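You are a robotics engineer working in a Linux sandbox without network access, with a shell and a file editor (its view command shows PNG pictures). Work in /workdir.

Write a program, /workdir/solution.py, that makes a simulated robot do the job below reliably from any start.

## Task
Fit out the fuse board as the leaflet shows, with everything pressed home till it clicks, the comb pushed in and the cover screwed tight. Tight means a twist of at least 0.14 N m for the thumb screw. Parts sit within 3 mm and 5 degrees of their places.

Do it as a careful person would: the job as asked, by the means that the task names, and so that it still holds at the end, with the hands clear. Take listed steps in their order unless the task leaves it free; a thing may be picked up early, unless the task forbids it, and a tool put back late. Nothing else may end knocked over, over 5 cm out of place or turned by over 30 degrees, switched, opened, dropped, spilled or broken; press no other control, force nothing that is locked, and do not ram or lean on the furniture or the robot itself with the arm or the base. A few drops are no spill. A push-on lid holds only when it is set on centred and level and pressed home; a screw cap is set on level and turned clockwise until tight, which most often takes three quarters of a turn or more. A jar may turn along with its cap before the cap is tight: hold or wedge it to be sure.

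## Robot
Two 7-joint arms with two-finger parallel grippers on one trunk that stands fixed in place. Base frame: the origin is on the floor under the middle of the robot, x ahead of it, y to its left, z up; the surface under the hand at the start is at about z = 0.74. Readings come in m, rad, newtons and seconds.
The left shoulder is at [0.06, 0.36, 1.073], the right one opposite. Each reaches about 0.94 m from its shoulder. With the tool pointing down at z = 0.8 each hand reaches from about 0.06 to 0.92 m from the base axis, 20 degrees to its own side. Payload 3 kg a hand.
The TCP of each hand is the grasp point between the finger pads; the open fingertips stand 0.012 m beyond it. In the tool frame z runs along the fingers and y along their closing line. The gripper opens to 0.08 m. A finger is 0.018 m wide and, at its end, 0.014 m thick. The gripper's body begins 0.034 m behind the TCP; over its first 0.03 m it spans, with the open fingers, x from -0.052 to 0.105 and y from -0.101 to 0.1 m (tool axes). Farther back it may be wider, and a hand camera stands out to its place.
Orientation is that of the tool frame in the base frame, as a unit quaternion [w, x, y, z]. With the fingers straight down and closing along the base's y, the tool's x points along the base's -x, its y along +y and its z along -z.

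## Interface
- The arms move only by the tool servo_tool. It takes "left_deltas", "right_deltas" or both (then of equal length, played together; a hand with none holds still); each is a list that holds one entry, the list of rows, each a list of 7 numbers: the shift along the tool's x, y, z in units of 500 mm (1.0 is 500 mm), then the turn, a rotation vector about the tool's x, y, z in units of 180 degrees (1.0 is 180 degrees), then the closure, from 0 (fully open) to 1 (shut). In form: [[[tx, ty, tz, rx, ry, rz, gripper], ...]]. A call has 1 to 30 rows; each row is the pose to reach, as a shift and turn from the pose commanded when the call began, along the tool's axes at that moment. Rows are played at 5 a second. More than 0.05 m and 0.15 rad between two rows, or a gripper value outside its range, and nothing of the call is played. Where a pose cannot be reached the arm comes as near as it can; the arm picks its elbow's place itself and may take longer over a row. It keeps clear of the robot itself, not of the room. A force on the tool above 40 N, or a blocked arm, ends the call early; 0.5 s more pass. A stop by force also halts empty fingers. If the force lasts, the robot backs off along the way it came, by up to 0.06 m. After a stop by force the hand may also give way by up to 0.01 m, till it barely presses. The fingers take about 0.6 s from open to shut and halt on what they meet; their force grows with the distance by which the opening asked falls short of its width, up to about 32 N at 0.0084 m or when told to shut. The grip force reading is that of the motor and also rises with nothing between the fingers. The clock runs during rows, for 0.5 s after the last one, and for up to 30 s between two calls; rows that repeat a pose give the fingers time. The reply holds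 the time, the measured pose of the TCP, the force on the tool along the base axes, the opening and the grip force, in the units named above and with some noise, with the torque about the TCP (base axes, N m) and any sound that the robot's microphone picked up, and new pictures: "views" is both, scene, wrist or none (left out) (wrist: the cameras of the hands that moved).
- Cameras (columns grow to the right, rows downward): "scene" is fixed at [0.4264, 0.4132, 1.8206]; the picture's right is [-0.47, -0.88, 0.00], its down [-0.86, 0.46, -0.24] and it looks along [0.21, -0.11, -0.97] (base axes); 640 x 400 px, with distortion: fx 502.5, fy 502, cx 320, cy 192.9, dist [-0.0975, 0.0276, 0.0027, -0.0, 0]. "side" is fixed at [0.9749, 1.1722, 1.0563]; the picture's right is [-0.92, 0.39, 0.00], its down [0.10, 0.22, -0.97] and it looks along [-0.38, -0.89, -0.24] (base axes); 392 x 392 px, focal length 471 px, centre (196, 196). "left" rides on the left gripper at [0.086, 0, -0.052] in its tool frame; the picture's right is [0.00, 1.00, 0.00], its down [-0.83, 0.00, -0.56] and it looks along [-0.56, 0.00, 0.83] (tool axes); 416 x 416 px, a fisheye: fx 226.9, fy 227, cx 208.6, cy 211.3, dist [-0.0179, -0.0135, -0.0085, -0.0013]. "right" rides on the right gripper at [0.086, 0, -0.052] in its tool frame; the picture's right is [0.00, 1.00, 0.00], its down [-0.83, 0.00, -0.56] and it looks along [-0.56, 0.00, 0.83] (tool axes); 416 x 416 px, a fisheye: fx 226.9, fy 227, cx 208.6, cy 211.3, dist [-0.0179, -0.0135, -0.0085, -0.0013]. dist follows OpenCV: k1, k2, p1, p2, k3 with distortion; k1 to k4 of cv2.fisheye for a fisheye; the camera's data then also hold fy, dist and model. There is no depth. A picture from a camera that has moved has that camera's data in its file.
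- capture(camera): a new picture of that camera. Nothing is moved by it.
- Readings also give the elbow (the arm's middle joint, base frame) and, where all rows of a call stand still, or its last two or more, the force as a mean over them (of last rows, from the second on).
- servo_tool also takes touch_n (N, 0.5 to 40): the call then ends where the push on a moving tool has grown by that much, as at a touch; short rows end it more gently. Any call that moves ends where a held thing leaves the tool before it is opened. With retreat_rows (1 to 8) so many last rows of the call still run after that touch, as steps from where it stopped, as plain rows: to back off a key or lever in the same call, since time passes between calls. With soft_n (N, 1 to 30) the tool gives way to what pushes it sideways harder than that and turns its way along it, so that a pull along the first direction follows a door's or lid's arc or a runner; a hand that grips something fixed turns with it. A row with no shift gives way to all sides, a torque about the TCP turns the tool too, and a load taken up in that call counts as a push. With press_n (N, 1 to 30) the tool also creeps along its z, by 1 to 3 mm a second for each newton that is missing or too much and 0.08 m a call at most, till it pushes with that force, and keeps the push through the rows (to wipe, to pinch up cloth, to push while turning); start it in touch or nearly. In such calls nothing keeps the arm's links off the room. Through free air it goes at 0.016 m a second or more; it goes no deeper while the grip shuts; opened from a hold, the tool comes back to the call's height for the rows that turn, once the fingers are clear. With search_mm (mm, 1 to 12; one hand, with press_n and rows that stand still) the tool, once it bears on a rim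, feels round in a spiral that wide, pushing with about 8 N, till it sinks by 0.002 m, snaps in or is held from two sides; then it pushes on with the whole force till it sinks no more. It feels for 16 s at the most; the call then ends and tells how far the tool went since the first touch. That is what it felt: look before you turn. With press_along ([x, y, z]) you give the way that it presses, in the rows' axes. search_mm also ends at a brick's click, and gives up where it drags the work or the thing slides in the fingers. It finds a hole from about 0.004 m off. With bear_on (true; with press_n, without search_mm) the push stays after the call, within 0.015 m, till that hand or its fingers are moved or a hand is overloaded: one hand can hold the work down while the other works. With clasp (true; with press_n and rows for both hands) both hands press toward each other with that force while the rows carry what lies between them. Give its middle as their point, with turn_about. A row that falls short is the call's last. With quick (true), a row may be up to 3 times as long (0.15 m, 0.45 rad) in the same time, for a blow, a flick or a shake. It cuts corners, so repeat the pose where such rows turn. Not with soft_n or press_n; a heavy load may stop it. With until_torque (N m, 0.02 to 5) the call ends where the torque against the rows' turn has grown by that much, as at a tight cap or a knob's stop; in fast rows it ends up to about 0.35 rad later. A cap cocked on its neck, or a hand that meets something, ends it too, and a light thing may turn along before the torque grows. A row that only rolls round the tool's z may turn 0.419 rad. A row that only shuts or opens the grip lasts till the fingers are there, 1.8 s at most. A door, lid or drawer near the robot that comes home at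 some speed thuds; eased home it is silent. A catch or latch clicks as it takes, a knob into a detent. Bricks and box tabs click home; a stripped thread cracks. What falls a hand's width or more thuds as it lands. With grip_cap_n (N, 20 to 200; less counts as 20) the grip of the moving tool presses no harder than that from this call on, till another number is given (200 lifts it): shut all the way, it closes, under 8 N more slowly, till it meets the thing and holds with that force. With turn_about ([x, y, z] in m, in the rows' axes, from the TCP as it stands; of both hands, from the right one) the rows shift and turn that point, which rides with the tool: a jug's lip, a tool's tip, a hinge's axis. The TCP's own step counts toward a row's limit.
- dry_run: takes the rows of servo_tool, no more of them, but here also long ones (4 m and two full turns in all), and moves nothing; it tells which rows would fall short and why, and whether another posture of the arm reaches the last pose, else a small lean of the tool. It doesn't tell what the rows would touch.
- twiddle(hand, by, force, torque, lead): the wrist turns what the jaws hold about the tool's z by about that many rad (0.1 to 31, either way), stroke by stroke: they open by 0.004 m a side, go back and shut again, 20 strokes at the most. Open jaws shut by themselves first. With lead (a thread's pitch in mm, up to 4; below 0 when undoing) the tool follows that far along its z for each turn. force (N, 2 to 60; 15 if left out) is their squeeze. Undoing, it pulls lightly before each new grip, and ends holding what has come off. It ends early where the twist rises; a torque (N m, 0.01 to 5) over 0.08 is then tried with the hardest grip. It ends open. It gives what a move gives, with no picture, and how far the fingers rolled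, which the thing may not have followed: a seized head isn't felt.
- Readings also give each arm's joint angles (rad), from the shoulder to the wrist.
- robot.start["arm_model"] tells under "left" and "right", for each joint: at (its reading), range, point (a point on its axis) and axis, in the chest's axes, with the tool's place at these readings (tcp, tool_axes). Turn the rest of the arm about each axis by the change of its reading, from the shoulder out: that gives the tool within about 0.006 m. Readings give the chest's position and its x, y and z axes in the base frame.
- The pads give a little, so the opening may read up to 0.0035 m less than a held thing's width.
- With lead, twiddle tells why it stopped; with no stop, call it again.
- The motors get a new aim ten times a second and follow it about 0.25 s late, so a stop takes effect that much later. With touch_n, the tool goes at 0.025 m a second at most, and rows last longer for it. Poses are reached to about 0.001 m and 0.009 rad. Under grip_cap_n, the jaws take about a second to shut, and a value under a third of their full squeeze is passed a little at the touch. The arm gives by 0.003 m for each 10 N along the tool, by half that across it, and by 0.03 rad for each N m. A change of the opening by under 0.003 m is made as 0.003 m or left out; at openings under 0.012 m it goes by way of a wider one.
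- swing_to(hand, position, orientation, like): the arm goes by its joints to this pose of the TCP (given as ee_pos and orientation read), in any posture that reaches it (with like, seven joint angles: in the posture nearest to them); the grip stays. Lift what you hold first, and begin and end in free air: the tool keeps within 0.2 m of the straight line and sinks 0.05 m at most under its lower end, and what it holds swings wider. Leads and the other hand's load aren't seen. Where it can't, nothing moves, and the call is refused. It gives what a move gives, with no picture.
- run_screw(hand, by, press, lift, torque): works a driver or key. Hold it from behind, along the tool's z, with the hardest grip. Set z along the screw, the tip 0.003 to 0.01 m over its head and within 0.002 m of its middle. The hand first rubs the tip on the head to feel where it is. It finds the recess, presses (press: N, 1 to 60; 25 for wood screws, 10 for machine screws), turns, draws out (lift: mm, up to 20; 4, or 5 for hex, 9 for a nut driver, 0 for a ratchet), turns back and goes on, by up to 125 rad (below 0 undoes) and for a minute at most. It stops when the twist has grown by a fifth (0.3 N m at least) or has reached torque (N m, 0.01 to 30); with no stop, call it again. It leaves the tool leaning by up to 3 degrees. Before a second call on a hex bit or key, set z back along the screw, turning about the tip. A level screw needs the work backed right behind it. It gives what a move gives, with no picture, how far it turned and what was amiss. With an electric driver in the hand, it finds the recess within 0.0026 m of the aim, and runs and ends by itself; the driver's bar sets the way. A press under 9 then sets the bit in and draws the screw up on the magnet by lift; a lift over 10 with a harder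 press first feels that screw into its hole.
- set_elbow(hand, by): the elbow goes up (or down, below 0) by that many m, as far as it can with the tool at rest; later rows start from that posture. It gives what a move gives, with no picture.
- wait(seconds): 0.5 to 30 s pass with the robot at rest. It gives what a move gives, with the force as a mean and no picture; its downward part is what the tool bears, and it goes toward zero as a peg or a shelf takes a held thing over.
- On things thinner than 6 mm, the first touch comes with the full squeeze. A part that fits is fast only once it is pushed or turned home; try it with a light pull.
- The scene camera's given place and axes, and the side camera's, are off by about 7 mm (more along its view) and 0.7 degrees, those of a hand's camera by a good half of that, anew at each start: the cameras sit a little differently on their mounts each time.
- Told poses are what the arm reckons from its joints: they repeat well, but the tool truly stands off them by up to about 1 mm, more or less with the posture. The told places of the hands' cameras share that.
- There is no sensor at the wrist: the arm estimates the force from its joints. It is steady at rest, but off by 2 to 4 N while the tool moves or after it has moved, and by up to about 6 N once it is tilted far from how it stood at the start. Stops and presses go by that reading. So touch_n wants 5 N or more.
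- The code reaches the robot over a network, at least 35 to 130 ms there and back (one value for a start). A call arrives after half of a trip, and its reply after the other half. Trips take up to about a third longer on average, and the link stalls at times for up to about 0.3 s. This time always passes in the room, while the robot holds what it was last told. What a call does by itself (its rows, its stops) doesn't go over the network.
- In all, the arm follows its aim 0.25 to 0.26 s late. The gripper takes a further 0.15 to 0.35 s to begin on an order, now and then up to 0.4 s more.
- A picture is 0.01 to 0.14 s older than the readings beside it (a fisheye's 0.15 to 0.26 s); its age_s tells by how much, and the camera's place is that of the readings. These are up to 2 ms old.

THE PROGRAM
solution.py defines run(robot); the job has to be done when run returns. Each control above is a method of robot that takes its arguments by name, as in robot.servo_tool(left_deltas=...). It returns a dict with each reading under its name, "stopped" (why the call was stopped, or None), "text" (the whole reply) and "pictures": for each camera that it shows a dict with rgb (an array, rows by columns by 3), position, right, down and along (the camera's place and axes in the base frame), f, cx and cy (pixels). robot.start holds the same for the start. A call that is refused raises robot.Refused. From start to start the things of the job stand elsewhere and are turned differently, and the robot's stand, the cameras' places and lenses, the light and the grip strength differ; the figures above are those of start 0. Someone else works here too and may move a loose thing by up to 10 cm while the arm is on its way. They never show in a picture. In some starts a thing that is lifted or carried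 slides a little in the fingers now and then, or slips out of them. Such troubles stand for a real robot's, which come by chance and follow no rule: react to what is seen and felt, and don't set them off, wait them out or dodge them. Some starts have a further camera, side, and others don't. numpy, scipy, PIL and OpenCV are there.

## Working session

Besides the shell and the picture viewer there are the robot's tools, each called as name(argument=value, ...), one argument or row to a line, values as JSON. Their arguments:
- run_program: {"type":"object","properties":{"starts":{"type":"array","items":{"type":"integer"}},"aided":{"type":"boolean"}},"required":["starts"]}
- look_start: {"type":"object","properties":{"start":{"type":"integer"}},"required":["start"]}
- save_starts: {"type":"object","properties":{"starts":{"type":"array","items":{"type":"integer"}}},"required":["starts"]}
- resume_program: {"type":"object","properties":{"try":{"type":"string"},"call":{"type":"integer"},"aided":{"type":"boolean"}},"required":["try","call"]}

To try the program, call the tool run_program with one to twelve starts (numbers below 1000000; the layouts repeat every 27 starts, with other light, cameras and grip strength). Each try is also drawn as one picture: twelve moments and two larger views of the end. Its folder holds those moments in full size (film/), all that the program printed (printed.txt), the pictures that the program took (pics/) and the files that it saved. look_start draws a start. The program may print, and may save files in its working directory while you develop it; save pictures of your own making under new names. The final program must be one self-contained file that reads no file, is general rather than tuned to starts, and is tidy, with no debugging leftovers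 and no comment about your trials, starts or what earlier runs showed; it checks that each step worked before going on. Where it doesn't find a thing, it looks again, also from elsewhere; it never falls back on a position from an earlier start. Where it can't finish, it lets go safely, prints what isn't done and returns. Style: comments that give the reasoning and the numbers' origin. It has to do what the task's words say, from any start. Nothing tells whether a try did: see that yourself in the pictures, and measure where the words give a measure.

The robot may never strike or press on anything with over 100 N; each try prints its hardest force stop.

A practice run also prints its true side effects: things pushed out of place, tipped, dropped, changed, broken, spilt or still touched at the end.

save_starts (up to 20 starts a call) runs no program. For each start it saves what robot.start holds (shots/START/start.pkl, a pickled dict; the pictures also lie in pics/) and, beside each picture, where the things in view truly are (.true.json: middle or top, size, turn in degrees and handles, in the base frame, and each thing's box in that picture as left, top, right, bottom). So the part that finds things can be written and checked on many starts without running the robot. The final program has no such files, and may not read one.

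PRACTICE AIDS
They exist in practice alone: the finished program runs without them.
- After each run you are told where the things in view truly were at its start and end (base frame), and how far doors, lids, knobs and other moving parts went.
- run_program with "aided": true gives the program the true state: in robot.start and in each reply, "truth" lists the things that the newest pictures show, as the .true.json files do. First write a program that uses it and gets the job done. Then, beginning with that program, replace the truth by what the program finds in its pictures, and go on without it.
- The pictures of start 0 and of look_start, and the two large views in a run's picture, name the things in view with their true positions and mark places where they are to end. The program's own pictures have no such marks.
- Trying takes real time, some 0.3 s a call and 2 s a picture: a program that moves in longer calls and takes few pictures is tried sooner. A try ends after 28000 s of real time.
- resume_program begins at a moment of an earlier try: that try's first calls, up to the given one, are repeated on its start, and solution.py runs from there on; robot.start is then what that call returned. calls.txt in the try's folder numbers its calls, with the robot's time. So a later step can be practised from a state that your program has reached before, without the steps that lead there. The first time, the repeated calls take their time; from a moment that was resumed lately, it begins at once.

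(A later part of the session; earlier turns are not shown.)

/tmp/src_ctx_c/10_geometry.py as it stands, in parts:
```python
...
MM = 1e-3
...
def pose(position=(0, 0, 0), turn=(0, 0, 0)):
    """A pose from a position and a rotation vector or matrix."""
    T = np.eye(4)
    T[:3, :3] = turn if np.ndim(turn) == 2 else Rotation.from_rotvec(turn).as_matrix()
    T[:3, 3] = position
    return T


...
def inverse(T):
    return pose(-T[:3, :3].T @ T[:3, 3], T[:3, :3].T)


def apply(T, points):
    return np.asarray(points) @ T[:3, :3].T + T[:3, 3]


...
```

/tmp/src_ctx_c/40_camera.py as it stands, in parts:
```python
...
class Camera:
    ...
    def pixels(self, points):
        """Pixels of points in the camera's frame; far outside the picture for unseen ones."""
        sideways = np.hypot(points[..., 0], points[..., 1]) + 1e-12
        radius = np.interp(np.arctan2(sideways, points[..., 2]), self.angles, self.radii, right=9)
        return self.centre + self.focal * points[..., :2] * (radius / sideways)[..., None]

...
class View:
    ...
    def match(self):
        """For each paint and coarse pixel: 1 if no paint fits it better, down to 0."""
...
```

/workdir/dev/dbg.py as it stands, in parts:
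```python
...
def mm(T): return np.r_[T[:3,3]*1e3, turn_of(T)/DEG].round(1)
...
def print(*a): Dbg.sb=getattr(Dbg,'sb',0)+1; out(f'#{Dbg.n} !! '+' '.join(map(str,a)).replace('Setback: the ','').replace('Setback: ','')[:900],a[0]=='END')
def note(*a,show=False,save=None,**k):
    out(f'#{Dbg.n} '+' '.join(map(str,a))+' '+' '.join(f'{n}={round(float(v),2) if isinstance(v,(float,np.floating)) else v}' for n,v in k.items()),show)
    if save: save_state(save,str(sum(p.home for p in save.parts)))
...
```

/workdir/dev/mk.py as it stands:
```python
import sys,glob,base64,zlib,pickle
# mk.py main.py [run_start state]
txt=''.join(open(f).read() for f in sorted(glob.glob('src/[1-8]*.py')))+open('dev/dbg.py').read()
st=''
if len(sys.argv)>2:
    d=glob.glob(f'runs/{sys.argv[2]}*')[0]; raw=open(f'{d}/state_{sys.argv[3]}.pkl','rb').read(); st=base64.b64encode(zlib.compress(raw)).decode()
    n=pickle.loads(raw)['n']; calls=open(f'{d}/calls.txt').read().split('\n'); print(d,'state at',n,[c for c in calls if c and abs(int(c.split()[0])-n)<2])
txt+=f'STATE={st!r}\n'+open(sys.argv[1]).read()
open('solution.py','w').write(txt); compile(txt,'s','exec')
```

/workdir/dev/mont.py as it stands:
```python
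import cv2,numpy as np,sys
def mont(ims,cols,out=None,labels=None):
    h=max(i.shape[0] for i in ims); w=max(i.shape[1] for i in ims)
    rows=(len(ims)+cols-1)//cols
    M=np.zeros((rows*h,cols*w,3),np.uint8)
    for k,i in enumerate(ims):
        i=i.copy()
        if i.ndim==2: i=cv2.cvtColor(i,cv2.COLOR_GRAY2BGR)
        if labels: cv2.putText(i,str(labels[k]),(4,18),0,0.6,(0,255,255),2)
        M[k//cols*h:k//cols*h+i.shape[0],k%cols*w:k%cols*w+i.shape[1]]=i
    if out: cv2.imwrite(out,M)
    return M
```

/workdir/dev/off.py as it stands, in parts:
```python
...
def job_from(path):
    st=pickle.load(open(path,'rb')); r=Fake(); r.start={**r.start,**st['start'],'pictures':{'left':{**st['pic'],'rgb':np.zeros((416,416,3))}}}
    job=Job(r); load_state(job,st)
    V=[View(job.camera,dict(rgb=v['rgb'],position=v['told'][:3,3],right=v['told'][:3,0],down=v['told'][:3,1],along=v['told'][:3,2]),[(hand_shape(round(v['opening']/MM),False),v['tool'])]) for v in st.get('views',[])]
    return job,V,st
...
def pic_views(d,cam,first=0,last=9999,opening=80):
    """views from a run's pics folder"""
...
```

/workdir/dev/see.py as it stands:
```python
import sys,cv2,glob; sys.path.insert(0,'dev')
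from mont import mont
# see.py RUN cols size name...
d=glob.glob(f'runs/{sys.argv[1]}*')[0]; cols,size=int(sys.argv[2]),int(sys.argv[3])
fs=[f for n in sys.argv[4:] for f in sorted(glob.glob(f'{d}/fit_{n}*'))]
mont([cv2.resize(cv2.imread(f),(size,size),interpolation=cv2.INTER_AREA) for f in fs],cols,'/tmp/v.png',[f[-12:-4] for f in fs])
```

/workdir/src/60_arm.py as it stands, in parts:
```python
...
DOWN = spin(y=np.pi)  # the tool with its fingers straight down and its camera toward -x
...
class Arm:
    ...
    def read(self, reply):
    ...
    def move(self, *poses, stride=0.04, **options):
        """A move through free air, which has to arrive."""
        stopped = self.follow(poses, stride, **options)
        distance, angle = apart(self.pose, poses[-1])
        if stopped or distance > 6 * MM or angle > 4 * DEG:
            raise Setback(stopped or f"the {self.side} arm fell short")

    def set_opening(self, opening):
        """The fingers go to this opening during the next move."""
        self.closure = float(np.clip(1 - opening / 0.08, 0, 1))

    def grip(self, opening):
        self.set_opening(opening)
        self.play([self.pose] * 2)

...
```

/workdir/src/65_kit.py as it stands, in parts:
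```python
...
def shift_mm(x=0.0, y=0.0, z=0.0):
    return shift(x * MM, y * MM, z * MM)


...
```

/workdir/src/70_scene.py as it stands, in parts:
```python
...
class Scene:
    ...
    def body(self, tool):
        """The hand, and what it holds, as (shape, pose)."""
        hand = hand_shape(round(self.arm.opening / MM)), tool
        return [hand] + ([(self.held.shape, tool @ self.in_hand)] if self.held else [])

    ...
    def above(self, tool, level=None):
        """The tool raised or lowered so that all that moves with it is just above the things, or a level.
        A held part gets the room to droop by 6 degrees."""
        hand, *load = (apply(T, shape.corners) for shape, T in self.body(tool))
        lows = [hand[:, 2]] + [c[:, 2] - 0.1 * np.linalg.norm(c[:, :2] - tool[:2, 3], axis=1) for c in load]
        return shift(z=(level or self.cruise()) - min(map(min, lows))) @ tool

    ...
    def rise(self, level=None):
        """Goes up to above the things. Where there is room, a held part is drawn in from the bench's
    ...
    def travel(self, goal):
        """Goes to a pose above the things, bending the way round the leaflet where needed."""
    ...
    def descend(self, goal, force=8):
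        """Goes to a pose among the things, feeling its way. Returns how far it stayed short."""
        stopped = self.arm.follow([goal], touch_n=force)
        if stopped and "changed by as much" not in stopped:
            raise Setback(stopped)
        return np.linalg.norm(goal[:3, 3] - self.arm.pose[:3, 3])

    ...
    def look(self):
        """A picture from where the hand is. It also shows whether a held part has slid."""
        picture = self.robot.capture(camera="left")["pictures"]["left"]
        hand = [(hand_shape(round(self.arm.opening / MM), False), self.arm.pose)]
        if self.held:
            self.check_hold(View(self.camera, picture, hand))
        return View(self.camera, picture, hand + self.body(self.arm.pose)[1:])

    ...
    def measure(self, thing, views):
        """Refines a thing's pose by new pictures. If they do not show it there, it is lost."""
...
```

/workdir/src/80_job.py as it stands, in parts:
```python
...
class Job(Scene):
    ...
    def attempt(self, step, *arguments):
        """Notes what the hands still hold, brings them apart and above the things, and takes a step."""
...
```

```bash
cd /workdir && grep -h Traceback runs/036_start3/log.txt | cut -c1-1000; python dev/see.py 036_start9 3 500 0479 0499 && cp /tmp/v.png /tmp/v1.png; sed -n '/^def box_shape/,/^def bar_shape/p; /^def comb_shape/,/^def cover_shape/p; /^def hand_shape/,$p' src/30_parts.py src/20_shapes.py
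```

```text
#648 !! Traceback (most recent call last): |   File "solution.py", line 2676, in run |     setup(job); job.work(); job.stand_clear() |                             ~~~~~~~~~~~~~~~^^ |   File "solution.py", line 2128, in stand_clear |     self.attempt(self.deliver, False) |     ~~~~~~~~~~~~^^^^^^^^^^^^^^^^^^^^^ |   File "solution.py", line 2098, in attempt |     step(*arguments) |     ~~~~^^^^^^^^^^^^ |   File "solution.py", line 2306, in deliver |     part.pose = arm.pose @ self.in_hand |     ^^^^^^^^^ | AttributeError: 'NoneType' object has no attribute 'pose' and no __dict__ for setting new attributes | 
def box_shape():
    solids = [block((-130, 130), (-95, 95), (0, 4), "case"),
              block((-130, 130), (-95, -92), (0, 33.5), "case"),
              block((-130, 130), (92, 95), (0, 8.5), "case"),
              block((-22.3, 22.3), (92, 95), (0, 33.5), "case"),
              block((-107.4, 107.4), (-17.7, 17.7), (1, 11.3), "steel")]
    for side, colour in zip(SIDES, ("blue", "green")):
        solids += [block((side * 130, side * 127), (-95, 95), (0, 33.5), "case"),
                   block((side * 77.7, side * 130), (92, 95), (0, 33.5), "case"),
                   block((side * 107.4, side * 112), (-15, 15), (0.1, 23.2), "case")]
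        for end in SIDES:
            x = side * 52
            solids += [block(span(x, 92.8), (66 + end * 10.1, 66 + end * 6), (1, 7), colour),
                       block((x + end * 46.4, x + end * 42.5), span(66, 20.2), (1, 7), colour)]
    for x, y in CORNERS:
        solids += [block(span(x, 16.4), span(y, 16.4), (0.1, 54), "case"),
                   disc(x, y, 7.1, (1, 62), "case"), disc(x, y, 3.2, inlay(62), "brass", 8)]
    solids += [block(span(way(k), 9.8), span(0, 4.7), inlay(11.3), "black") for k in range(1, 13)]
    solids += [block(span(x, 4.2), (-78, -43.3), (1, 25.4), "case") for x in (-35.7, 53.4)]
    return Shape(solids, 4)


def breaker_shape(colour, ways):
    width = ways * PITCH - 0.35
    toggle = [(-14.6, 67.4), (0.8, 67.4), (-9.9, 75.3), (-16.7, 75.3)]
    solids = [block(span(0, width), (-41, 41), (5.5, 49.3), "white"),
              block(span(0, width), (-22.4, 22.4), (49.3, 67.4), "white"),
              prism(toggle, 0, *span(0, width - 4.5), colour),
              block(span(0, width - 2.3), (14.3, 20.2), inlay(67.4), colour)]
    for end in SIDES:
        solids.append(block(span(0, width), (end * 17.9, end * 41), (0, 5.5), "white"))
        for x in (np.arange(ways) - (ways - 1) / 2) * PITCH:
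            solids += [disc(x, end * 32, 2.7, inlay(49.3), "grey", 8),
                       block(span(x, 9), (end * 40.5, end * 41.01), (24.6, 31.2), "grey")]
    return Shape(solids, 2.5, colour)


def bar_shape(colour):
def comb_shape():
    return Shape([block(span(0, 123.5), (-10.1, -2.4), (0, 16), "orange")]
                 + [block(span(k * PITCH, 3.6), (-9, 9.5), (6.7, 9.3), "copper") for k in range(-3, 4)], 2)


def plug_shape():
    return Shape([block(span(0, 17.1), span(0, 44.5), (0, 17), "white"),
                  block(span(0, 17.1), span(0, 51.6), (5, 7), "white")], 1.5)


def cover_shape():
def hand_shape(opening, with_camera=True):
    """The gripper in its tool frame: the task's figures, and the other camera's view of it."""
    solids = [block((-32, 32), (-102, 102), (-126, -34), "white"),
              block((-53, -30), (-18, 18), (-86, -40), "black"),
              block((30, 106), (-18, 18), (-96, -44), "black") if with_camera else
              block((30, 70), (-18, 18), (-96, -60), "black"),
              disc(0, 0, 48, (-260, -100), "white")]
    half = opening / 2
    for side in SIDES:
        finger = [(half, -36), (half + 26.5, -36), (half + 26.5, -20), (half + 14.5, 12), (half, 12)]
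        outline = [(side * y, z) for y, z in finger][::side]
        solids.append(prism(outline, 0, -9.2, 9.2, "black"))
    return Shape(solids, 3)
# --------------------------------------------------------------------------------------
# Shapes: unions of painted convex solids, given in millimetres.
# --------------------------------------------------------------------------------------

# Median RGB of each material in the hand camera's pictures, once the bench's wood is scaled
# to its value here, and the spread of its warmth, greenness and brightness (see `tint`).
PAINTS = {
    "wood": ((120, 103, 80), (0.07, 0.025, 0.35)),
    "white": ((180, 181, 174), (0.05, 0.020, 0.33)),
    "case": ((103, 105, 106), (0.04, 0.020, 0.33)),
    "steel": ((89, 91, 90), (0.04, 0.020, 0.25)),
    "grey": ((71, 73, 75), (0.05, 0.020, 0.20)),
    "black": ((33, 33, 32), (0.09, 0.030, 0.28)),
    "blue": ((38, 67, 128), (0.35, 0.070, 0.30)),
    "green": ((44, 99, 59), (0.18, 0.180, 0.30)),
    "red": ((137, 40, 41), (0.25, 0.140, 0.28)),
    "yellow": ((171, 128, 26), (0.45, 0.180, 0.28)),
    "orange": ((182, 85, 28), (0.30, 0.100, 0.30)),
    "copper": ((96, 55, 31), (0.20, 0.050, 0.35)),
    "brass": ((94, 81, 56), (0.28, 0.090, 0.33)),
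    "block": ((118, 86, 58), (0.08, 0.030, 0.30)),
}
# These two may show any colour and any edge: print, or the glare on a black label or a knob's top.
PAINTS.update(paper=PAINTS["white"], gloss=((45, 45, 44), (0.09, 0.030, 0.5)))
PAINT = {name: i for i, name in enumerate(PAINTS)}
PRINTED = PAINT["paper"], PAINT["gloss"]
RGB, SPREAD = (np.array(column, np.float32) for column in zip(*PAINTS.values()))
LOG_RGB = np.log(RGB + 10)
NOTHING = -1


def prism(outline, axis, low, high, paint, sharp=True):
    """A convex counter-clockwise outline drawn out along an axis (0, 1 or 2).

    The outline is in the two axes that follow that axis. Without `sharp`, the outline stands
    for a round one, whose lengthwise edges only count where they form the silhouette.
    """
    a = np.asarray(outline, float) * MM
    b = np.roll(a, -1, 0)
    order = np.argsort([(axis + 1) % 3, (axis + 2) % 3, axis])

    def lift(flat, level):
        return np.c_[flat, np.full(len(flat), level)][:, order]

    side = unit(np.c_[b[:, 1] - a[:, 1], a[:, 0] - b[:, 0]])
    normals = np.r_[lift(side, 0), [-np.eye(3)[axis], np.eye(3)[axis]]]
    offsets = np.r_[(side * a).sum(1), -low * MM, high * MM]
    starts = np.r_[lift(a, low * MM), lift(a, high * MM), lift(a, low * MM)]
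    ends = np.r_[lift(b, low * MM), lift(b, high * MM), lift(a, high * MM)]
    if not sharp:
        starts, ends = starts[:-len(a)], ends[:-len(a)]
    return normals, offsets, starts, ends, PAINT[paint]


def block(xs, ys, zs, paint):
    (x0, x1), (y0, y1) = sorted(xs), sorted(ys)
    return prism([(x0, y0), (x1, y0), (x1, y1), (x0, y1)], 2, zs[0], zs[1], paint)


def disc(x, y, radius, zs, paint, sides=12):
    turns = (np.arange(sides) + 0.5) * 2 * np.pi / sides
    outline = (x, y) + radius / np.cos(np.pi / sides) * np.c_[np.cos(turns), np.sin(turns)]
    return prism(outline, 2, zs[0], zs[1], paint, sharp=False)


def shifted(solid, step):
    normals, offsets, starts, ends, paint = solid
    return normals, offsets + normals @ step, starts + step, ends + step, paint


def span(middle, width):
    return middle - width / 2, middle + width / 2


def inlay(level):
    """Heights of a thin solid that only repaints the face at this level."""
    return level - 0.5, level + 0.01


class Shape:
    """Convex solids with points along the edges of their union. Later solids repaint.

    `mark` is the paint that tells the shape from others of the same form.
    """

    def __init__(self, solids, step=3.0, mark=None):
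        self.solids, self.mark = solids, PAINT.get(mark)
        self.paints = np.array([s[4] for s in solids])
        # Solids with equally many faces are worked on together.
        sizes = np.array([len(s[1]) for s in solids])
        self.groups = [(members, *(np.array([solids[i][k] for i in members], np.float32) for k in (0, 1)))
                       for members in (np.flatnonzero(sizes == size) for size in np.unique(sizes))]
        starts = np.concatenate([s[2] for s in solids])
        ends = np.concatenate([s[3] for s in solids])
        self.corners = starts
        self.low, self.high = starts.min(0), starts.max(0)
        self.middle = (self.low + self.high) / 2
        self.radius = np.linalg.norm(self.high - self.middle)
        self.step = step * MM
        self.rounds = [s for s in solids if len(s[2]) < 3 * len(s[1]) - 6 and np.ptp(s[2][:, 2]) > self.step]

        lengths = np.linalg.norm(ends - starts, axis=1)
        counts = np.where(lengths < 0.8 * MM, 0, np.maximum(1, lengths // self.step)).astype(int)
        edge = np.repeat(np.arange(len(counts)), counts)
        share = np.concatenate([(np.arange(n) + 0.5) / n for n in counts if n])
        points = starts[edge] + (ends - starts)[edge] * share[:, None]
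        along = unit(ends - starts)[edge]
        # A true edge has air beside it, and either a crease or a change of paint.
        u = unit(np.cross(along, (0.31, 0.57, 0.76)))
        v = np.cross(along, u)
        ring = np.array([self.paint_at(points + 0.15 * MM * (np.cos(t) * u + np.sin(t) * v))
                         for t in np.arange(12) * np.pi / 6])
        air = (ring == NOTHING).sum(0)
        mixed = ring.max(0) != np.where(ring == NOTHING, 99, ring).min(0)
        keep = np.flatnonzero((air > 0) & ((abs(air - 6) > 1) | mixed))
        self.points, self.along = points[keep], along[keep]

    def edges(self, eye):
        """Points on the edges, and their directions. Round solids add the flanks where they turn from the eye."""
        points = [self.points]
        for normals, offsets, starts, _, _ in self.rounds:
            facing = (normals @ eye > offsets)[:-2]
            heights = np.arange(self.step / 2, np.ptp(starts[:, 2]), self.step)[:, None, None]
            points.append((starts[np.flatnonzero(facing != np.roll(facing, 1))] + heights * UP).reshape(-1, 3))
        points = np.concatenate(points)
        return points, np.r_[self.along, np.tile(UP, (len(points) - len(self.along), 1))]

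    def skin(self):
        """Points all over the outside, their paints, and the sides from which they show."""
        found = []
        step = np.clip(self.radius / 25, 1 * MM, 4 * MM)
        for axis, side in itertools.product(range(3), (-1, 1)):
            ranges = [np.arange(a + step / 2, b, step) for a, b in zip(self.low, self.high)]
            ranges[axis] = self.middle[axis:axis + 1]
            facing = side * np.eye(3)[axis]
            eye = self.middle + 5 * facing
            rays = unit(np.stack(np.meshgrid(*ranges), -1).reshape(-1, 3) - eye)
            depth, paint = self.cast(eye, rays)
            hit = paint != NOTHING
            found.append((eye + rays[hit] * depth[hit, None], paint[hit], np.tile(facing, (hit.sum(), 1))))
        order = np.random.default_rng(0).permutation(sum(len(f[0]) for f in found))
        return [np.concatenate(column)[order] for column in zip(*found)]

    def distances(self, points):
        """A lower bound of each point's distance from each solid; below zero inside it."""
        points = np.ascontiguousarray(points.T, np.float32)
        result = np.empty((len(self.solids), points.shape[1]), np.float32)
        for members, normals, offsets in self.groups:
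            result[members] = (normals @ points - offsets[..., None]).max(1)
        return result

    def paint_at(self, points):
        """The paint at each point (in the shape's frame), NOTHING in the air."""
        inside = self.distances(points)[::-1] <= 0
        return np.where(inside.any(0), self.paints[::-1][inside.argmax(0)], NOTHING)

    def cast(self, origin, rays):
        """Depth and paint of the first solid that each ray meets (in the shape's frame)."""
        rays = np.ascontiguousarray(rays.T, np.float32)
        nearness, paints = np.zeros(rays.shape[1], np.float32), np.full(rays.shape[1], NOTHING)
        for normals, offsets, _, _, paint in self.solids:
            # In terms of 1 / depth, a ray is inside a solid from the last face that looks at
            # the origin to the first one that does not.
            room = offsets - normals @ origin + 1e-9
            slopes = np.float32(normals / room[:, None]) @ rays
            enter, leave = slopes[room < 0].min(0, initial=1e4), slopes[room > 0].max(0, initial=0)
            wins = np.flatnonzero(enter > np.maximum(leave, nearness))
            nearness[wins], paints[wins] = enter[wins], paint
        return np.where(nearness > 0, 1 / (nearness + 1e-9), np.inf), paints


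def cast(things, origin, rays):
    """Depth, paint and index of the nearest of several (shape, pose) along each ray."""
    depth = np.full(len(rays), np.inf)
    paint = np.full(len(rays), NOTHING)
    owner = np.full(len(rays), -1)
    for i, (shape, T) in enumerate(things):
        to_middle = apply(T, shape.middle) - origin
        tangent = to_middle @ to_middle - shape.radius ** 2
        near = np.flatnonzero(rays @ to_middle > (np.sqrt(tangent) if tangent > 0 else -np.inf))
        if len(near):
            d, p = shape.cast(apply(inverse(T), origin), rays[near] @ T[:3, :3])
            wins = d < depth[near]
            near = near[wins]
            depth[near], paint[near], owner[near] = d[wins], p[wins], i
    return depth, paint, owner


class Relief:
    """The heights of several (shape, pose) over the bench, each grown sideways by a gap.

    The hand comes down and goes up along the vertical, so this map tells where it has room.
    """

    STEP = 0.5 * MM
    LOW, SIZE = np.array([-0.2, -0.7]), 4000  # two metres square, well past the arm's reach

    def __init__(self, things, gap):
        self.heights = np.zeros((self.SIZE, self.SIZE), np.float32)
        slabs = [slab for shape, T in things for solid in shape.solids for slab in self.slabs(solid, T)]
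        for top, points in sorted(slabs, key=lambda slab: slab[0]):
            outline = cv2.convexHull(np.rint((points[:, :2] - self.LOW) / self.STEP).astype(np.int32))
            cv2.fillConvexPoly(self.heights, outline, top - BENCH)
            cv2.polylines(self.heights, [outline], True, top - BENCH, round(2 * gap / self.STEP))

    @staticmethod
    def slabs(solid, T):
        """(height, corners) of a solid: in one piece if its top is level, else in steps of 2 mm."""
        a, b = apply(T, solid[2]), apply(T, solid[3])
        if (solid[0] @ T[2, :3]).max() > 0.999:
            yield a[:, 2].max(), a
            return
        for level in np.arange(a[:, 2].min(), a[:, 2].max(), 2 * MM):
            share = np.clip((level - a[:, 2:]) / (b[:, 2:] - a[:, 2:] + 1e-12), 0, 1)
            points = np.r_[a, a + share * (b - a)]
            yield min(level + 2 * MM, a[:, 2].max()), points[points[:, 2] > level - 1e-6]

    def cells(self, offsets):
        return np.rint(offsets[:, :2] / self.STEP).astype(np.int32) @ (1, self.SIZE)

    def at(self, places):
        return self.heights.take(self.cells(places[:, :2] - self.LOW), mode="clip")

    def headroom(self, shape, axes, places):
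        """For a shape with these axes at each of the places: how far it is above the relief."""
        points, _, facing = shape.skin
        points = np.r_[points[facing @ axes[2] < -0.1], shape.points, shape.corners] @ axes.T
        below = self.heights.take(self.cells(places[:, :2] - self.LOW)[:, None] + self.cells(points), mode="clip")
        return (np.float32(points[:, 2]) - below).min(1) + places[:, 2] - BENCH
```

View /tmp/v1.png

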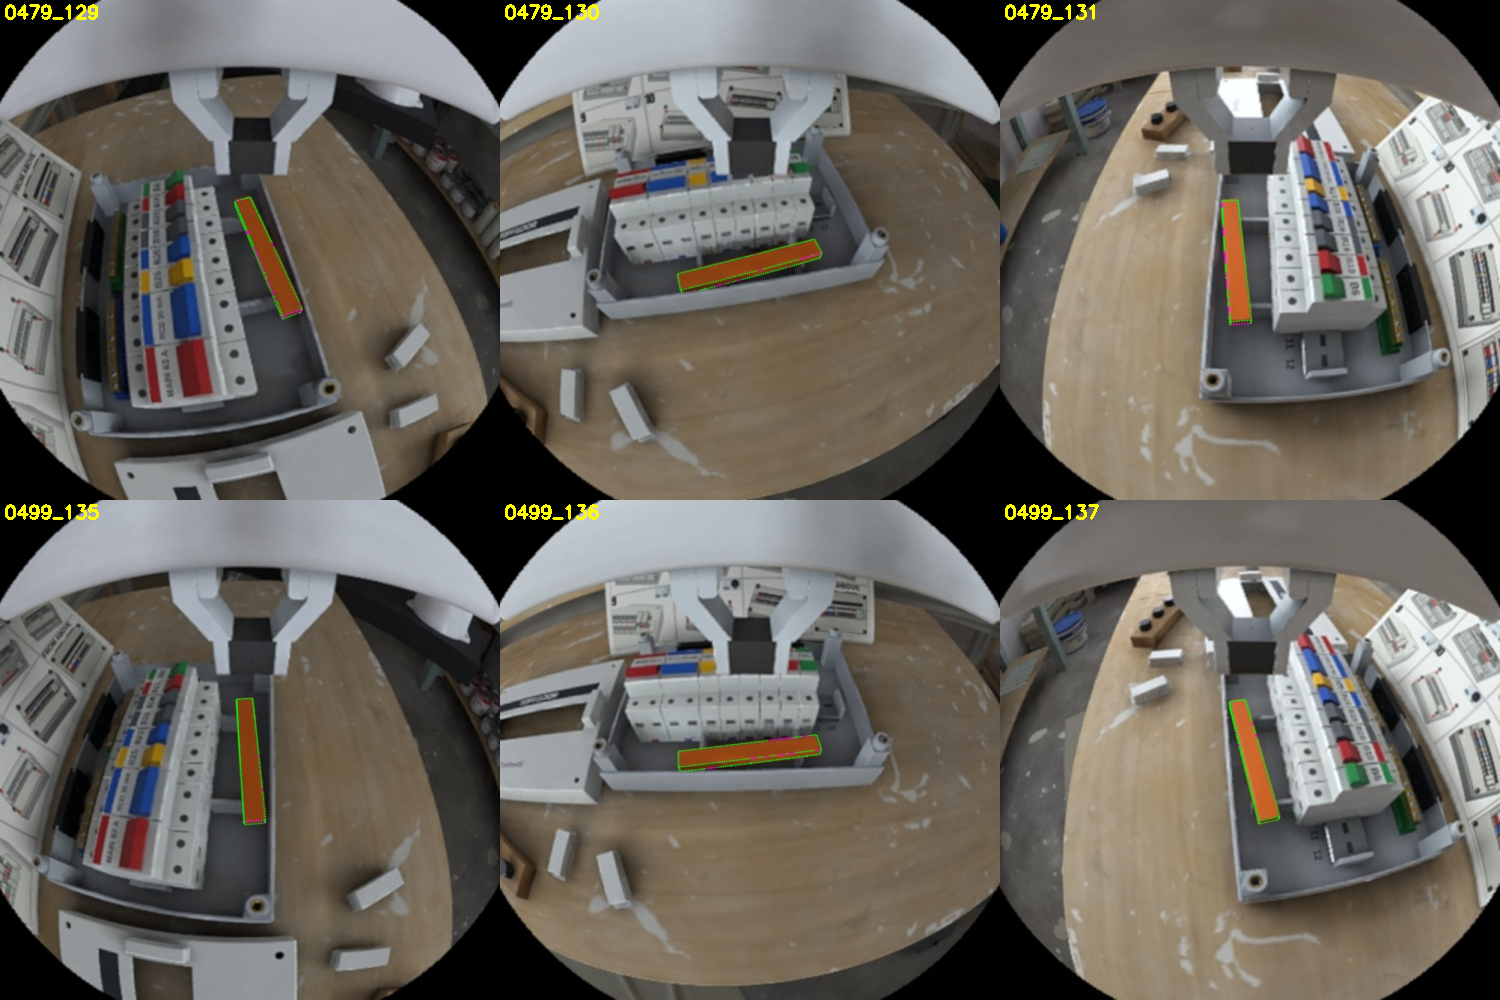

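```bash
cd /workdir && python3 - <<'E'
import glob,re,numpy as np
rows=[]
for d in sorted(glob.glob('runs/0[123]*')):
    try: L=open(d+'/log.txt').read().split('\n')
    except: continue
    name=None; grip=None; prev=None; path=0; n=0
    for i,l in enumerate(L):
        m=re.match(r'#\d+ plan (.*?) hold',l)
        if m: name=m.group(1)
        m=re.match(r' +(\d+) servo l t(\d+) (.*?)p\[(.*?)\] f.* o([\d.]+)(.*)',l)
        if m:
            p=np.array(m.group(4).split(),float); t=int(m.group(2))
            if grip is not None: path+=np.linalg.norm(p-prev); n+=1
            if 'left the tool' in l and grip is not None:
                rows.append((d[5:],m.group(1),name,t-grip[1],round(path),(p-grip[0]).round().astype(int).tolist(),n,'touch' in m.group(3) or 'press' in m.group(3))); grip=None
            prev=p; last=(p,t)
        if re.match(r'#\d+ gripped( left| opening)',l): grip=last; path=0; n=0
print(len(rows))
for r in rows: print(*r)
E
```

```text
44
022_start3 101 yellow breaker 5 1 70 [0, 1, 70] 1 False
022_start3 118 yellow breaker 5 2 83 [0, -1, 83] 1 False
023_start21 151 main switch 5 402 [215, 219, 96] 2 False
023_start21 235 grey breaker 7 4 460 [330, 155, 96] 2 False
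023_start9 106 neutral bar 2 95 [0, -1, 95] 1 False
023_start9 133 neutral bar 1 78 [1, 0, 78] 1 False
024_start10 259 grey breaker 7 2 96 [0, 1, 96] 1 False
024_start15 191 residual current switch 5 367 [172, 210, 94] 2 False
024_start21 45 neutral bar 10 399 [283, -109, 96] 3 False
024_start6 144 blue breaker 6 6 120 [-1, -2, 73] 3 True
024_start9 168 residual current switch 2 83 [-1, -1, 83] 1 False
024_start9 278 red breaker 9 3 226 [103, 81, 95] 2 False
027_start21 101 earth bar 10 484 [373, -57, 81] 4 True
027_start7 58 neutral bar 2 95 [0, 1, 95] 1 False
027_start9 43 neutral bar 2 68 [1, 1, 68] 1 False
027_start9 88 grey breaker 8 2 68 [1, 1, 68] 1 False
027_start9 118 grey breaker 7 6 163 [59, -32, 95] 2 False
028_start1 170 residual current switch 1 69 [0, 0, 69] 1 False
028_start1 186 residual current switch 1 91 [0, 0, 91] 1 False
028_start1 276 yellow breaker 5 1 61 [0, 0, 61] 1 False
028_start1 433 red breaker 9 7 333 [218, 92, 96] 2 False
028_start24 61 neutral bar 3 115 [66, -8, 94] 1 False
028_start24 102 neutral bar 17 414 [304, 180, -125] 2 True
028_start24 141 left entry plate 4 105 [-12, -4, 94] 2 False
029_start11 208 blue breaker 6 4 290 [178, 81, 95] 2 False
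029_start25 187 blue breaker 6 4 321 [222, 43, 95] 2 False
029_start25 348 cover 27 1218 [-518, -254, 119] 9 False
029_start25 424 cover 1 63 [0, 0, 63] 1 False
030_start27 462 thumb screw 2 20 301 [160, 32, 84] 7 False
030_start27 552 thumb screw 2 9 50 [1, 0, 46] 3 False
030_start30 192 blue breaker 6 4 261 [161, 40, 95] 2 False
030_start30 535 thumb screw 2 7 51 [0, 1, 45] 3 False
030_start34 325 cover 52 666 [-227, -172, 169] 18 False
036_start1 181 yellow breaker 5 5 447 [304, 167, 97] 2 False
036_start1 384 blanking plug 11 2 96 [1, 0, 96] 1 False
036_start1 437 blanking plug 12 11 461 [-224, -290, 97] 3 False
036_start3 99 earth bar 1 70 [0, 0, 70] 1 False
036_start3 646 comb 10 334 [-176, -186, 80] 3 False
036_start6 68 earth bar 1 98 [50, -41, 74] 1 False
036_start6 85 red breaker 9 2 78 [0, 0, 78] 1 False
036_start9 72 earth bar 1 73 [42, -18, 57] 1 False
036_start9 103 earth bar 2 105 [-10, -24, 101] 1 False
036_start9 366 grey breaker 7 2 95 [0, -1, 95] 1 False
036_start9 435 green breaker 10 1 67 [25, 0, 62] 1 False
```

```bash
cd /workdir && ls runs/036_start3/pics | wc -l; ls runs/036_start3/pics | sort -n | sed -n '1,3p;200,204p'; grep -E "^ +(56[0-9]|57[0-9]) " runs/036_start3/log.txt | cut -c1-110; cat > /tmp/f1.py <<'E'
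exec(open('/workdir/dev/off.py').read())
job,_,st=job_from('/workdir/runs/036_start3/state_12.pkl')
d='/workdir/runs/036_start3'
V=pic_views(d,job.camera)
print([v.n for v in V][-60:])
E
OMP_NUM_THREADS=1 python /tmp/f1.py
```

```text
350
000_left.json
000_left.png
000_right.json
412_left.png
418_left.json
418_left.png
420_left.json
420_left.png
   560 servo l t1584  p[ 469.   150.  1024.7] f[ 1.2 -1.4  1.5] o21.3 j[ 1.   1.3 -1.4] 
   561 servo r t1589  p[487.    9.6 938.6] f[-1.6  1.  -3.6] o15.4 j[-0.7  1.6 -0.5] 
   563 servo l t1594 touch_n=10 p[464.6  99.3 979.2] f[ 2.6 -1.4  1.1] o21.3 j[ 1.2  1.5 -1.4] 
   565 servo l t1598 touch_n=10 p[465.7  69.7 952.8] f[ 2.2 -0.8  1.8] o21.3 j[ 1.5  1.4 -1.4] 
   567 servo l t1602  p[ 466.1  132.8 1010.3] f[ 2.  -0.9  1.5] o21.3 j[ 1.   1.4 -1.3] 
   568 set_e l t1603 by=0.3 p[ 466.4  133.3 1009.9] f[ 2.5 -1.1  1.1] o21.3 j[ 0.7  1.3 -1.3] ['left hand out 
   569 servo l t1606  p[ 466.7  152.4 1026.1] f[ 1.1 -1.4  2. ] o21.3 j[ 0.6  1.2 -1.3] 
   570 servo r t1609  p[488.9   8.  937.7] f[-0.6  0.7 -0.9] o15.4 j[-0.7  1.5 -0.5] 
   572 servo l t1613 touch_n=10 p[469.4 101.7 980. ] f[ 3.  -0.8  1.6] o21.3 j[ 0.7  1.3 -1.3] 
   574 servo l t1618 touch_n=10 p[467.9  70.6 952.8] f[ 2.4 -1.2  1.3] o21.3 j[ 0.8  1.4 -1.4] 
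   576 servo l t1622 touch_n=10 p[467.5  50.4 935.2] f[ 2.6 -0.1  1.1] o21.3 j[ 0.8  1.4 -1.4] 
   577 servo l t1623  p[467.6  50.4 935.1] f[ 2.5 -0.1  0.9] o0.0 j[ 0.8  1.4 -1.4] 
   578 servo l t1625  p[467.6  50.4 935.1] f[ 2.6 -0.1  0.9] o21.0 j[ 0.8  1.4 -1.4] 
   579 servo l t1626  p[ 471.3  135.2 1004.3] f[ 2.1 -2.3  1.4] o21.0 j[ 0.6  1.3 -1.3] 
[481, 483, 489, 491, 493, 500, 502, 504, 510, 513, 515, 521, 523, 526, 532, 535, 537, 546, 548, 550, 556, 559, 561, 569, 571, 573, 582, 584, 586, 588, 592, 594, 596, 600, 602, 607, 617, 619, 621, 626, 628, 630, 638, 640, 642, 658, 660, 662, 664, 666, 673, 675, 678, 680, 686, 689, 691, 693, 696, 698]
```

```bash
cd /workdir && cat > /tmp/f1.py <<'E'
exec(open('/workdir/dev/off.py').read())
job,_,st=job_from('/workdir/runs/036_start3/state_12.pkl')
d='/workdir/runs/036_start3'
V={v.n:v for v in pic_views(d,job.camera)}
def overlay(v,opening,k=4):
    im=cv2.resize(v.rgb[...,::-1].astype(np.uint8),None,fx=k,fy=k,interpolation=cv2.INTER_CUBIC)
    im=np.clip(255*(im/255.)**0.6,0,255).astype(np.uint8)
    tool=v.body[0][1]; half=opening/2
    for side in (-1,1):
        for x,col in ((9.2,(0,255,0)),):
            P=[(half, -36), (half + 26.5, -36), (half + 26.5, -20), (half + 14.5, 12), (half, 12),(half,-36)]
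            pts=np.concatenate([np.linspace(a,b,20) for a,b in zip(P,P[1:])])
            if side<0: pts=np.array([(half+14,z) for z in range(12,-9,-2)]+[(half+y,12) for y in range(0,15,2)]+[(half+20,-14),(half+26.5,-20)])
            X=apply(tool,np.c_[np.full(len(pts),x),side*pts[:,0],pts[:,1]]*MM)
            for p in v.camera.pixels(apply(inverse(v.pose),X)): cv2.circle(im,tuple(int(a) for a in ((p+.5)*k-.5)*8),10,col,-1,cv2.LINE_AA,3)
    return im[::-1,::-1][150:750,430:1230].copy()
ims=[overlay(V[n],o) for n,o in ((586,21.3),(600,21.3),(602,21.3),(489,0))]
mont(ims,2,'/tmp/v.png')
E
OMP_NUM_THREADS=1 python /tmp/f1.py; cp /tmp/v.png /tmp/v1.png; python dev/see.py 036_start3 3 500 0571 0573 0575
```

```text
(no output)
```

View /tmp/v1.png

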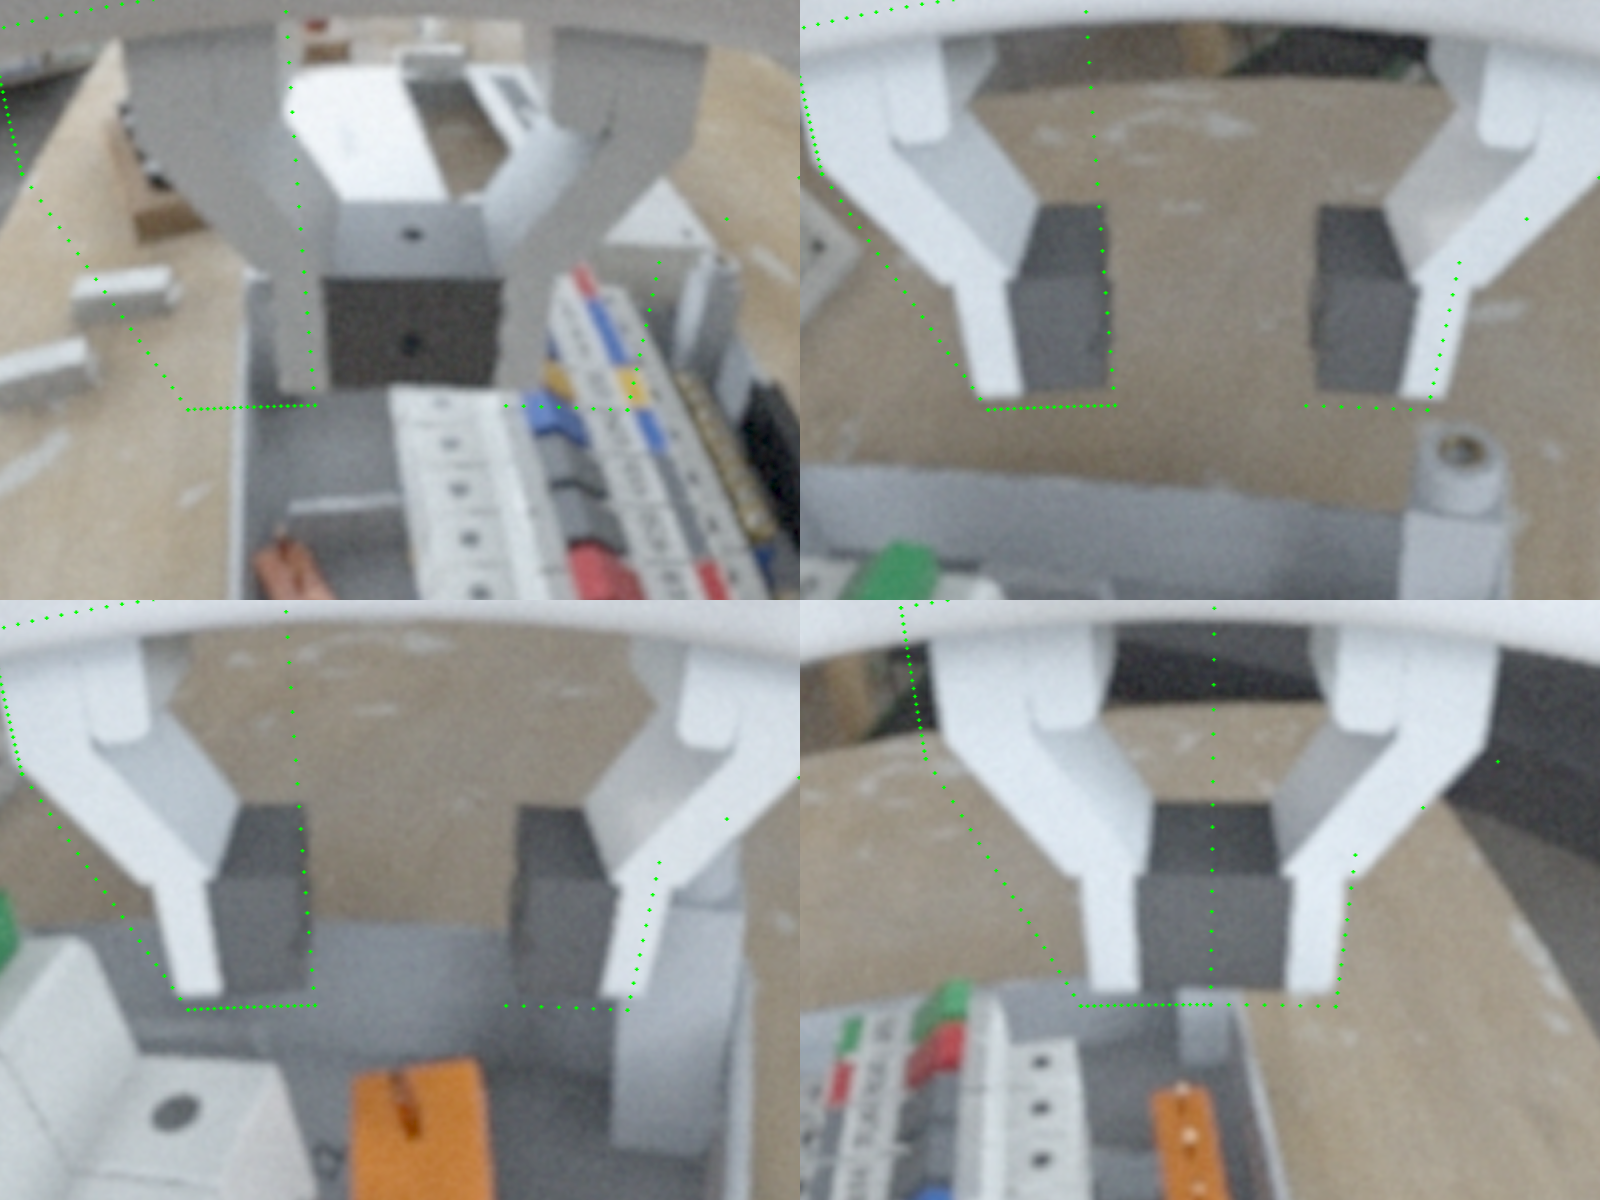

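View /tmp/v.png

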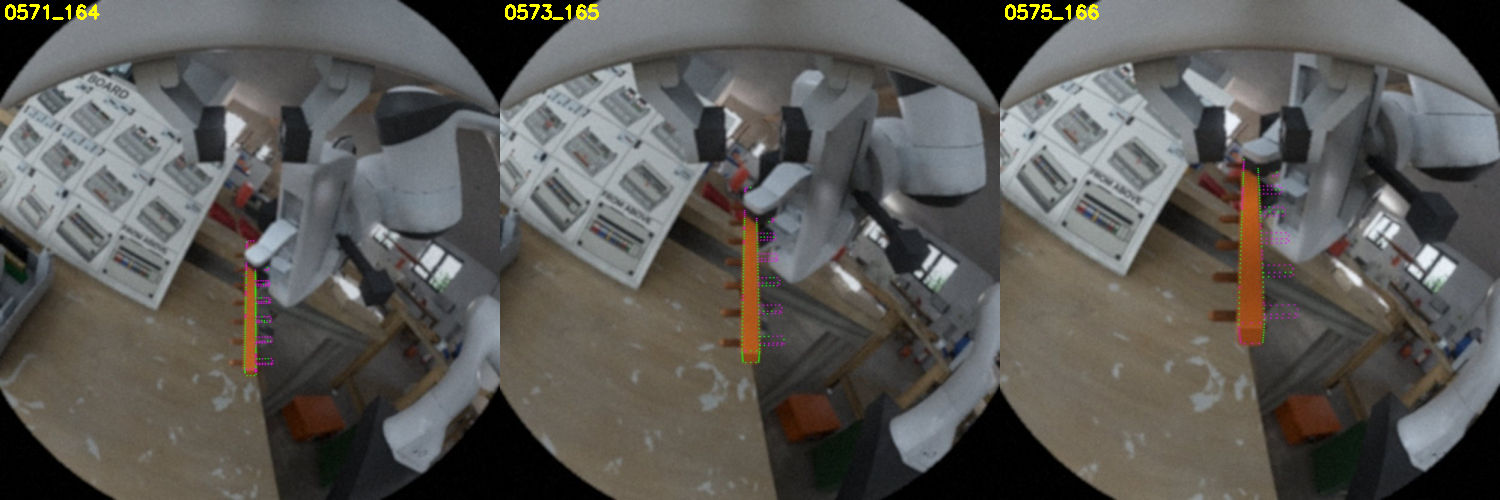

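```bash
cd /workdir && cat > dev/m8.py <<'E'
def setup(job):
    job.attempt(job.survey); box,arm=job.box,job.arm
    def tool(y,z): return box.pose@shift_mm(10,y,z)@DOWN
    arm.set_opening(0); job.travel(job.above(tool(-77,40))); top=job.above(tool(-77,40)); v=job.look(); job.measure(box,[v]); job.measure(box,[v])
    for gap,depth in ((1.5,8),(1.5,16),(1.5,16),(1.5,24),(0.3,8)):
        before=box.pose
        arm.move(job.above(tool(-78+gap,40)))
        short=job.descend(tool(-78+gap,45.5-depth))
        at=mm(inverse(before)@arm.pose); f=arm.force
        job.rise(); arm.move(top); v=job.look(); job.measure(box,[v]); job.measure(box,[v])
        note('TEST',gap,depth,short=short*1e3,at=at[:3],f=f,moved=mm(inverse(before)@box.pose))
    raise KeyboardInterrupt
E
python dev/mk.py dev/m8.py
```

```text
(no output)
```

run_program(
  starts=[3],
)

```text
start 3: the program ran to its end; ended at 135 s after 65 calls; force stops 0; side effects: none; picture: runs/037_start3/film.png
truly, at the start (base frame, m): fuse board box middle [0.728, 0.247, 0.771], turned -135.0 degrees; comb busbar middle [0.56, 0.296, 0.748], turned -150.0 degrees; cable entry plate middle [0.559, 0.411, 0.753], turned -158.0 degrees; cable entry plate middle [0.638, 0.414, 0.753], turned -143.0 degrees; fuse board cover middle [0.928, 0.475, 0.763], turned -134.0 degrees; red main switch middle [0.568, 0.044, 0.778], turned -157.0 degrees; blue residual current switch middle [0.612, 0.101, 0.778], turned -143.0 degrees; yellow twenty-five amp breaker middle [0.401, 0.086, 0.778], turned -140.0 degrees; blue twenty amp breaker middle [0.503, 0.195, 0.778], turned -158.0 degrees; grey sixteen amp breaker middle [0.442, -0.054, 0.778], turned -127.0 degrees; grey sixteen amp breaker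 middle [0.488, 0.125, 0.778], turned -128.0 degrees; red ten amp breaker middle [0.431, 0.118, 0.778], turned -132.0 degrees; green six amp breaker middle [0.476, 0.003, 0.778], turned -166.0 degrees; blue neutral bar middle [0.434, 0.235, 0.752], turned -153.0 degrees; green earth bar middle [0.319, 0.151, 0.752], turned -113.0 degrees; blanking plug middle [0.667, 0.502, 0.748], turned -128.0 degrees
truly, at the end (base frame, m): fuse board box middle [0.727, 0.248, 0.771], turned -135.0 degrees; comb busbar middle [0.56, 0.296, 0.748], turned -150.0 degrees; cable entry plate middle [0.559, 0.411, 0.753], turned -158.0 degrees; cable entry plate middle [0.638, 0.414, 0.753], turned -143.0 degrees; fuse board cover middle [0.928, 0.475, 0.763], turned -134.0 degrees; red main switch middle [0.568, 0.044, 0.778], turned -157.0 degrees; blue residual current switch middle [0.612, 0.101, 0.778], turned -143.0 degrees; yellow twenty-five amp breaker middle [0.401, 0.086, 0.778], turned -140.0 degrees; blue twenty amp breaker middle [0.503, 0.195, 0.778], turned -158.0 degrees; grey sixteen amp breaker middle [0.442, -0.054, 0.778], turned -127.0 degrees; grey sixteen amp breaker middle [0.488, 0.125, 0.778], turned -128.0 degrees; red ten amp breaker middle [0.431, 0.118, 0.778], turned -132.0 degrees; green six amp breaker middle [0.476, 0.003, 0.778], turned -166.0 degrees; blue neutral bar middle [0.434, 0.235, 0.752], turned -153.0 degrees; green earth bar middle [0.319, 0.151, 0.752], turned -113.0 degrees; blanking plug middle [0.667, 0.502, 0.748], turned -128.0 degrees
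#65 !! END cut OK real 105 setbacks 0
```

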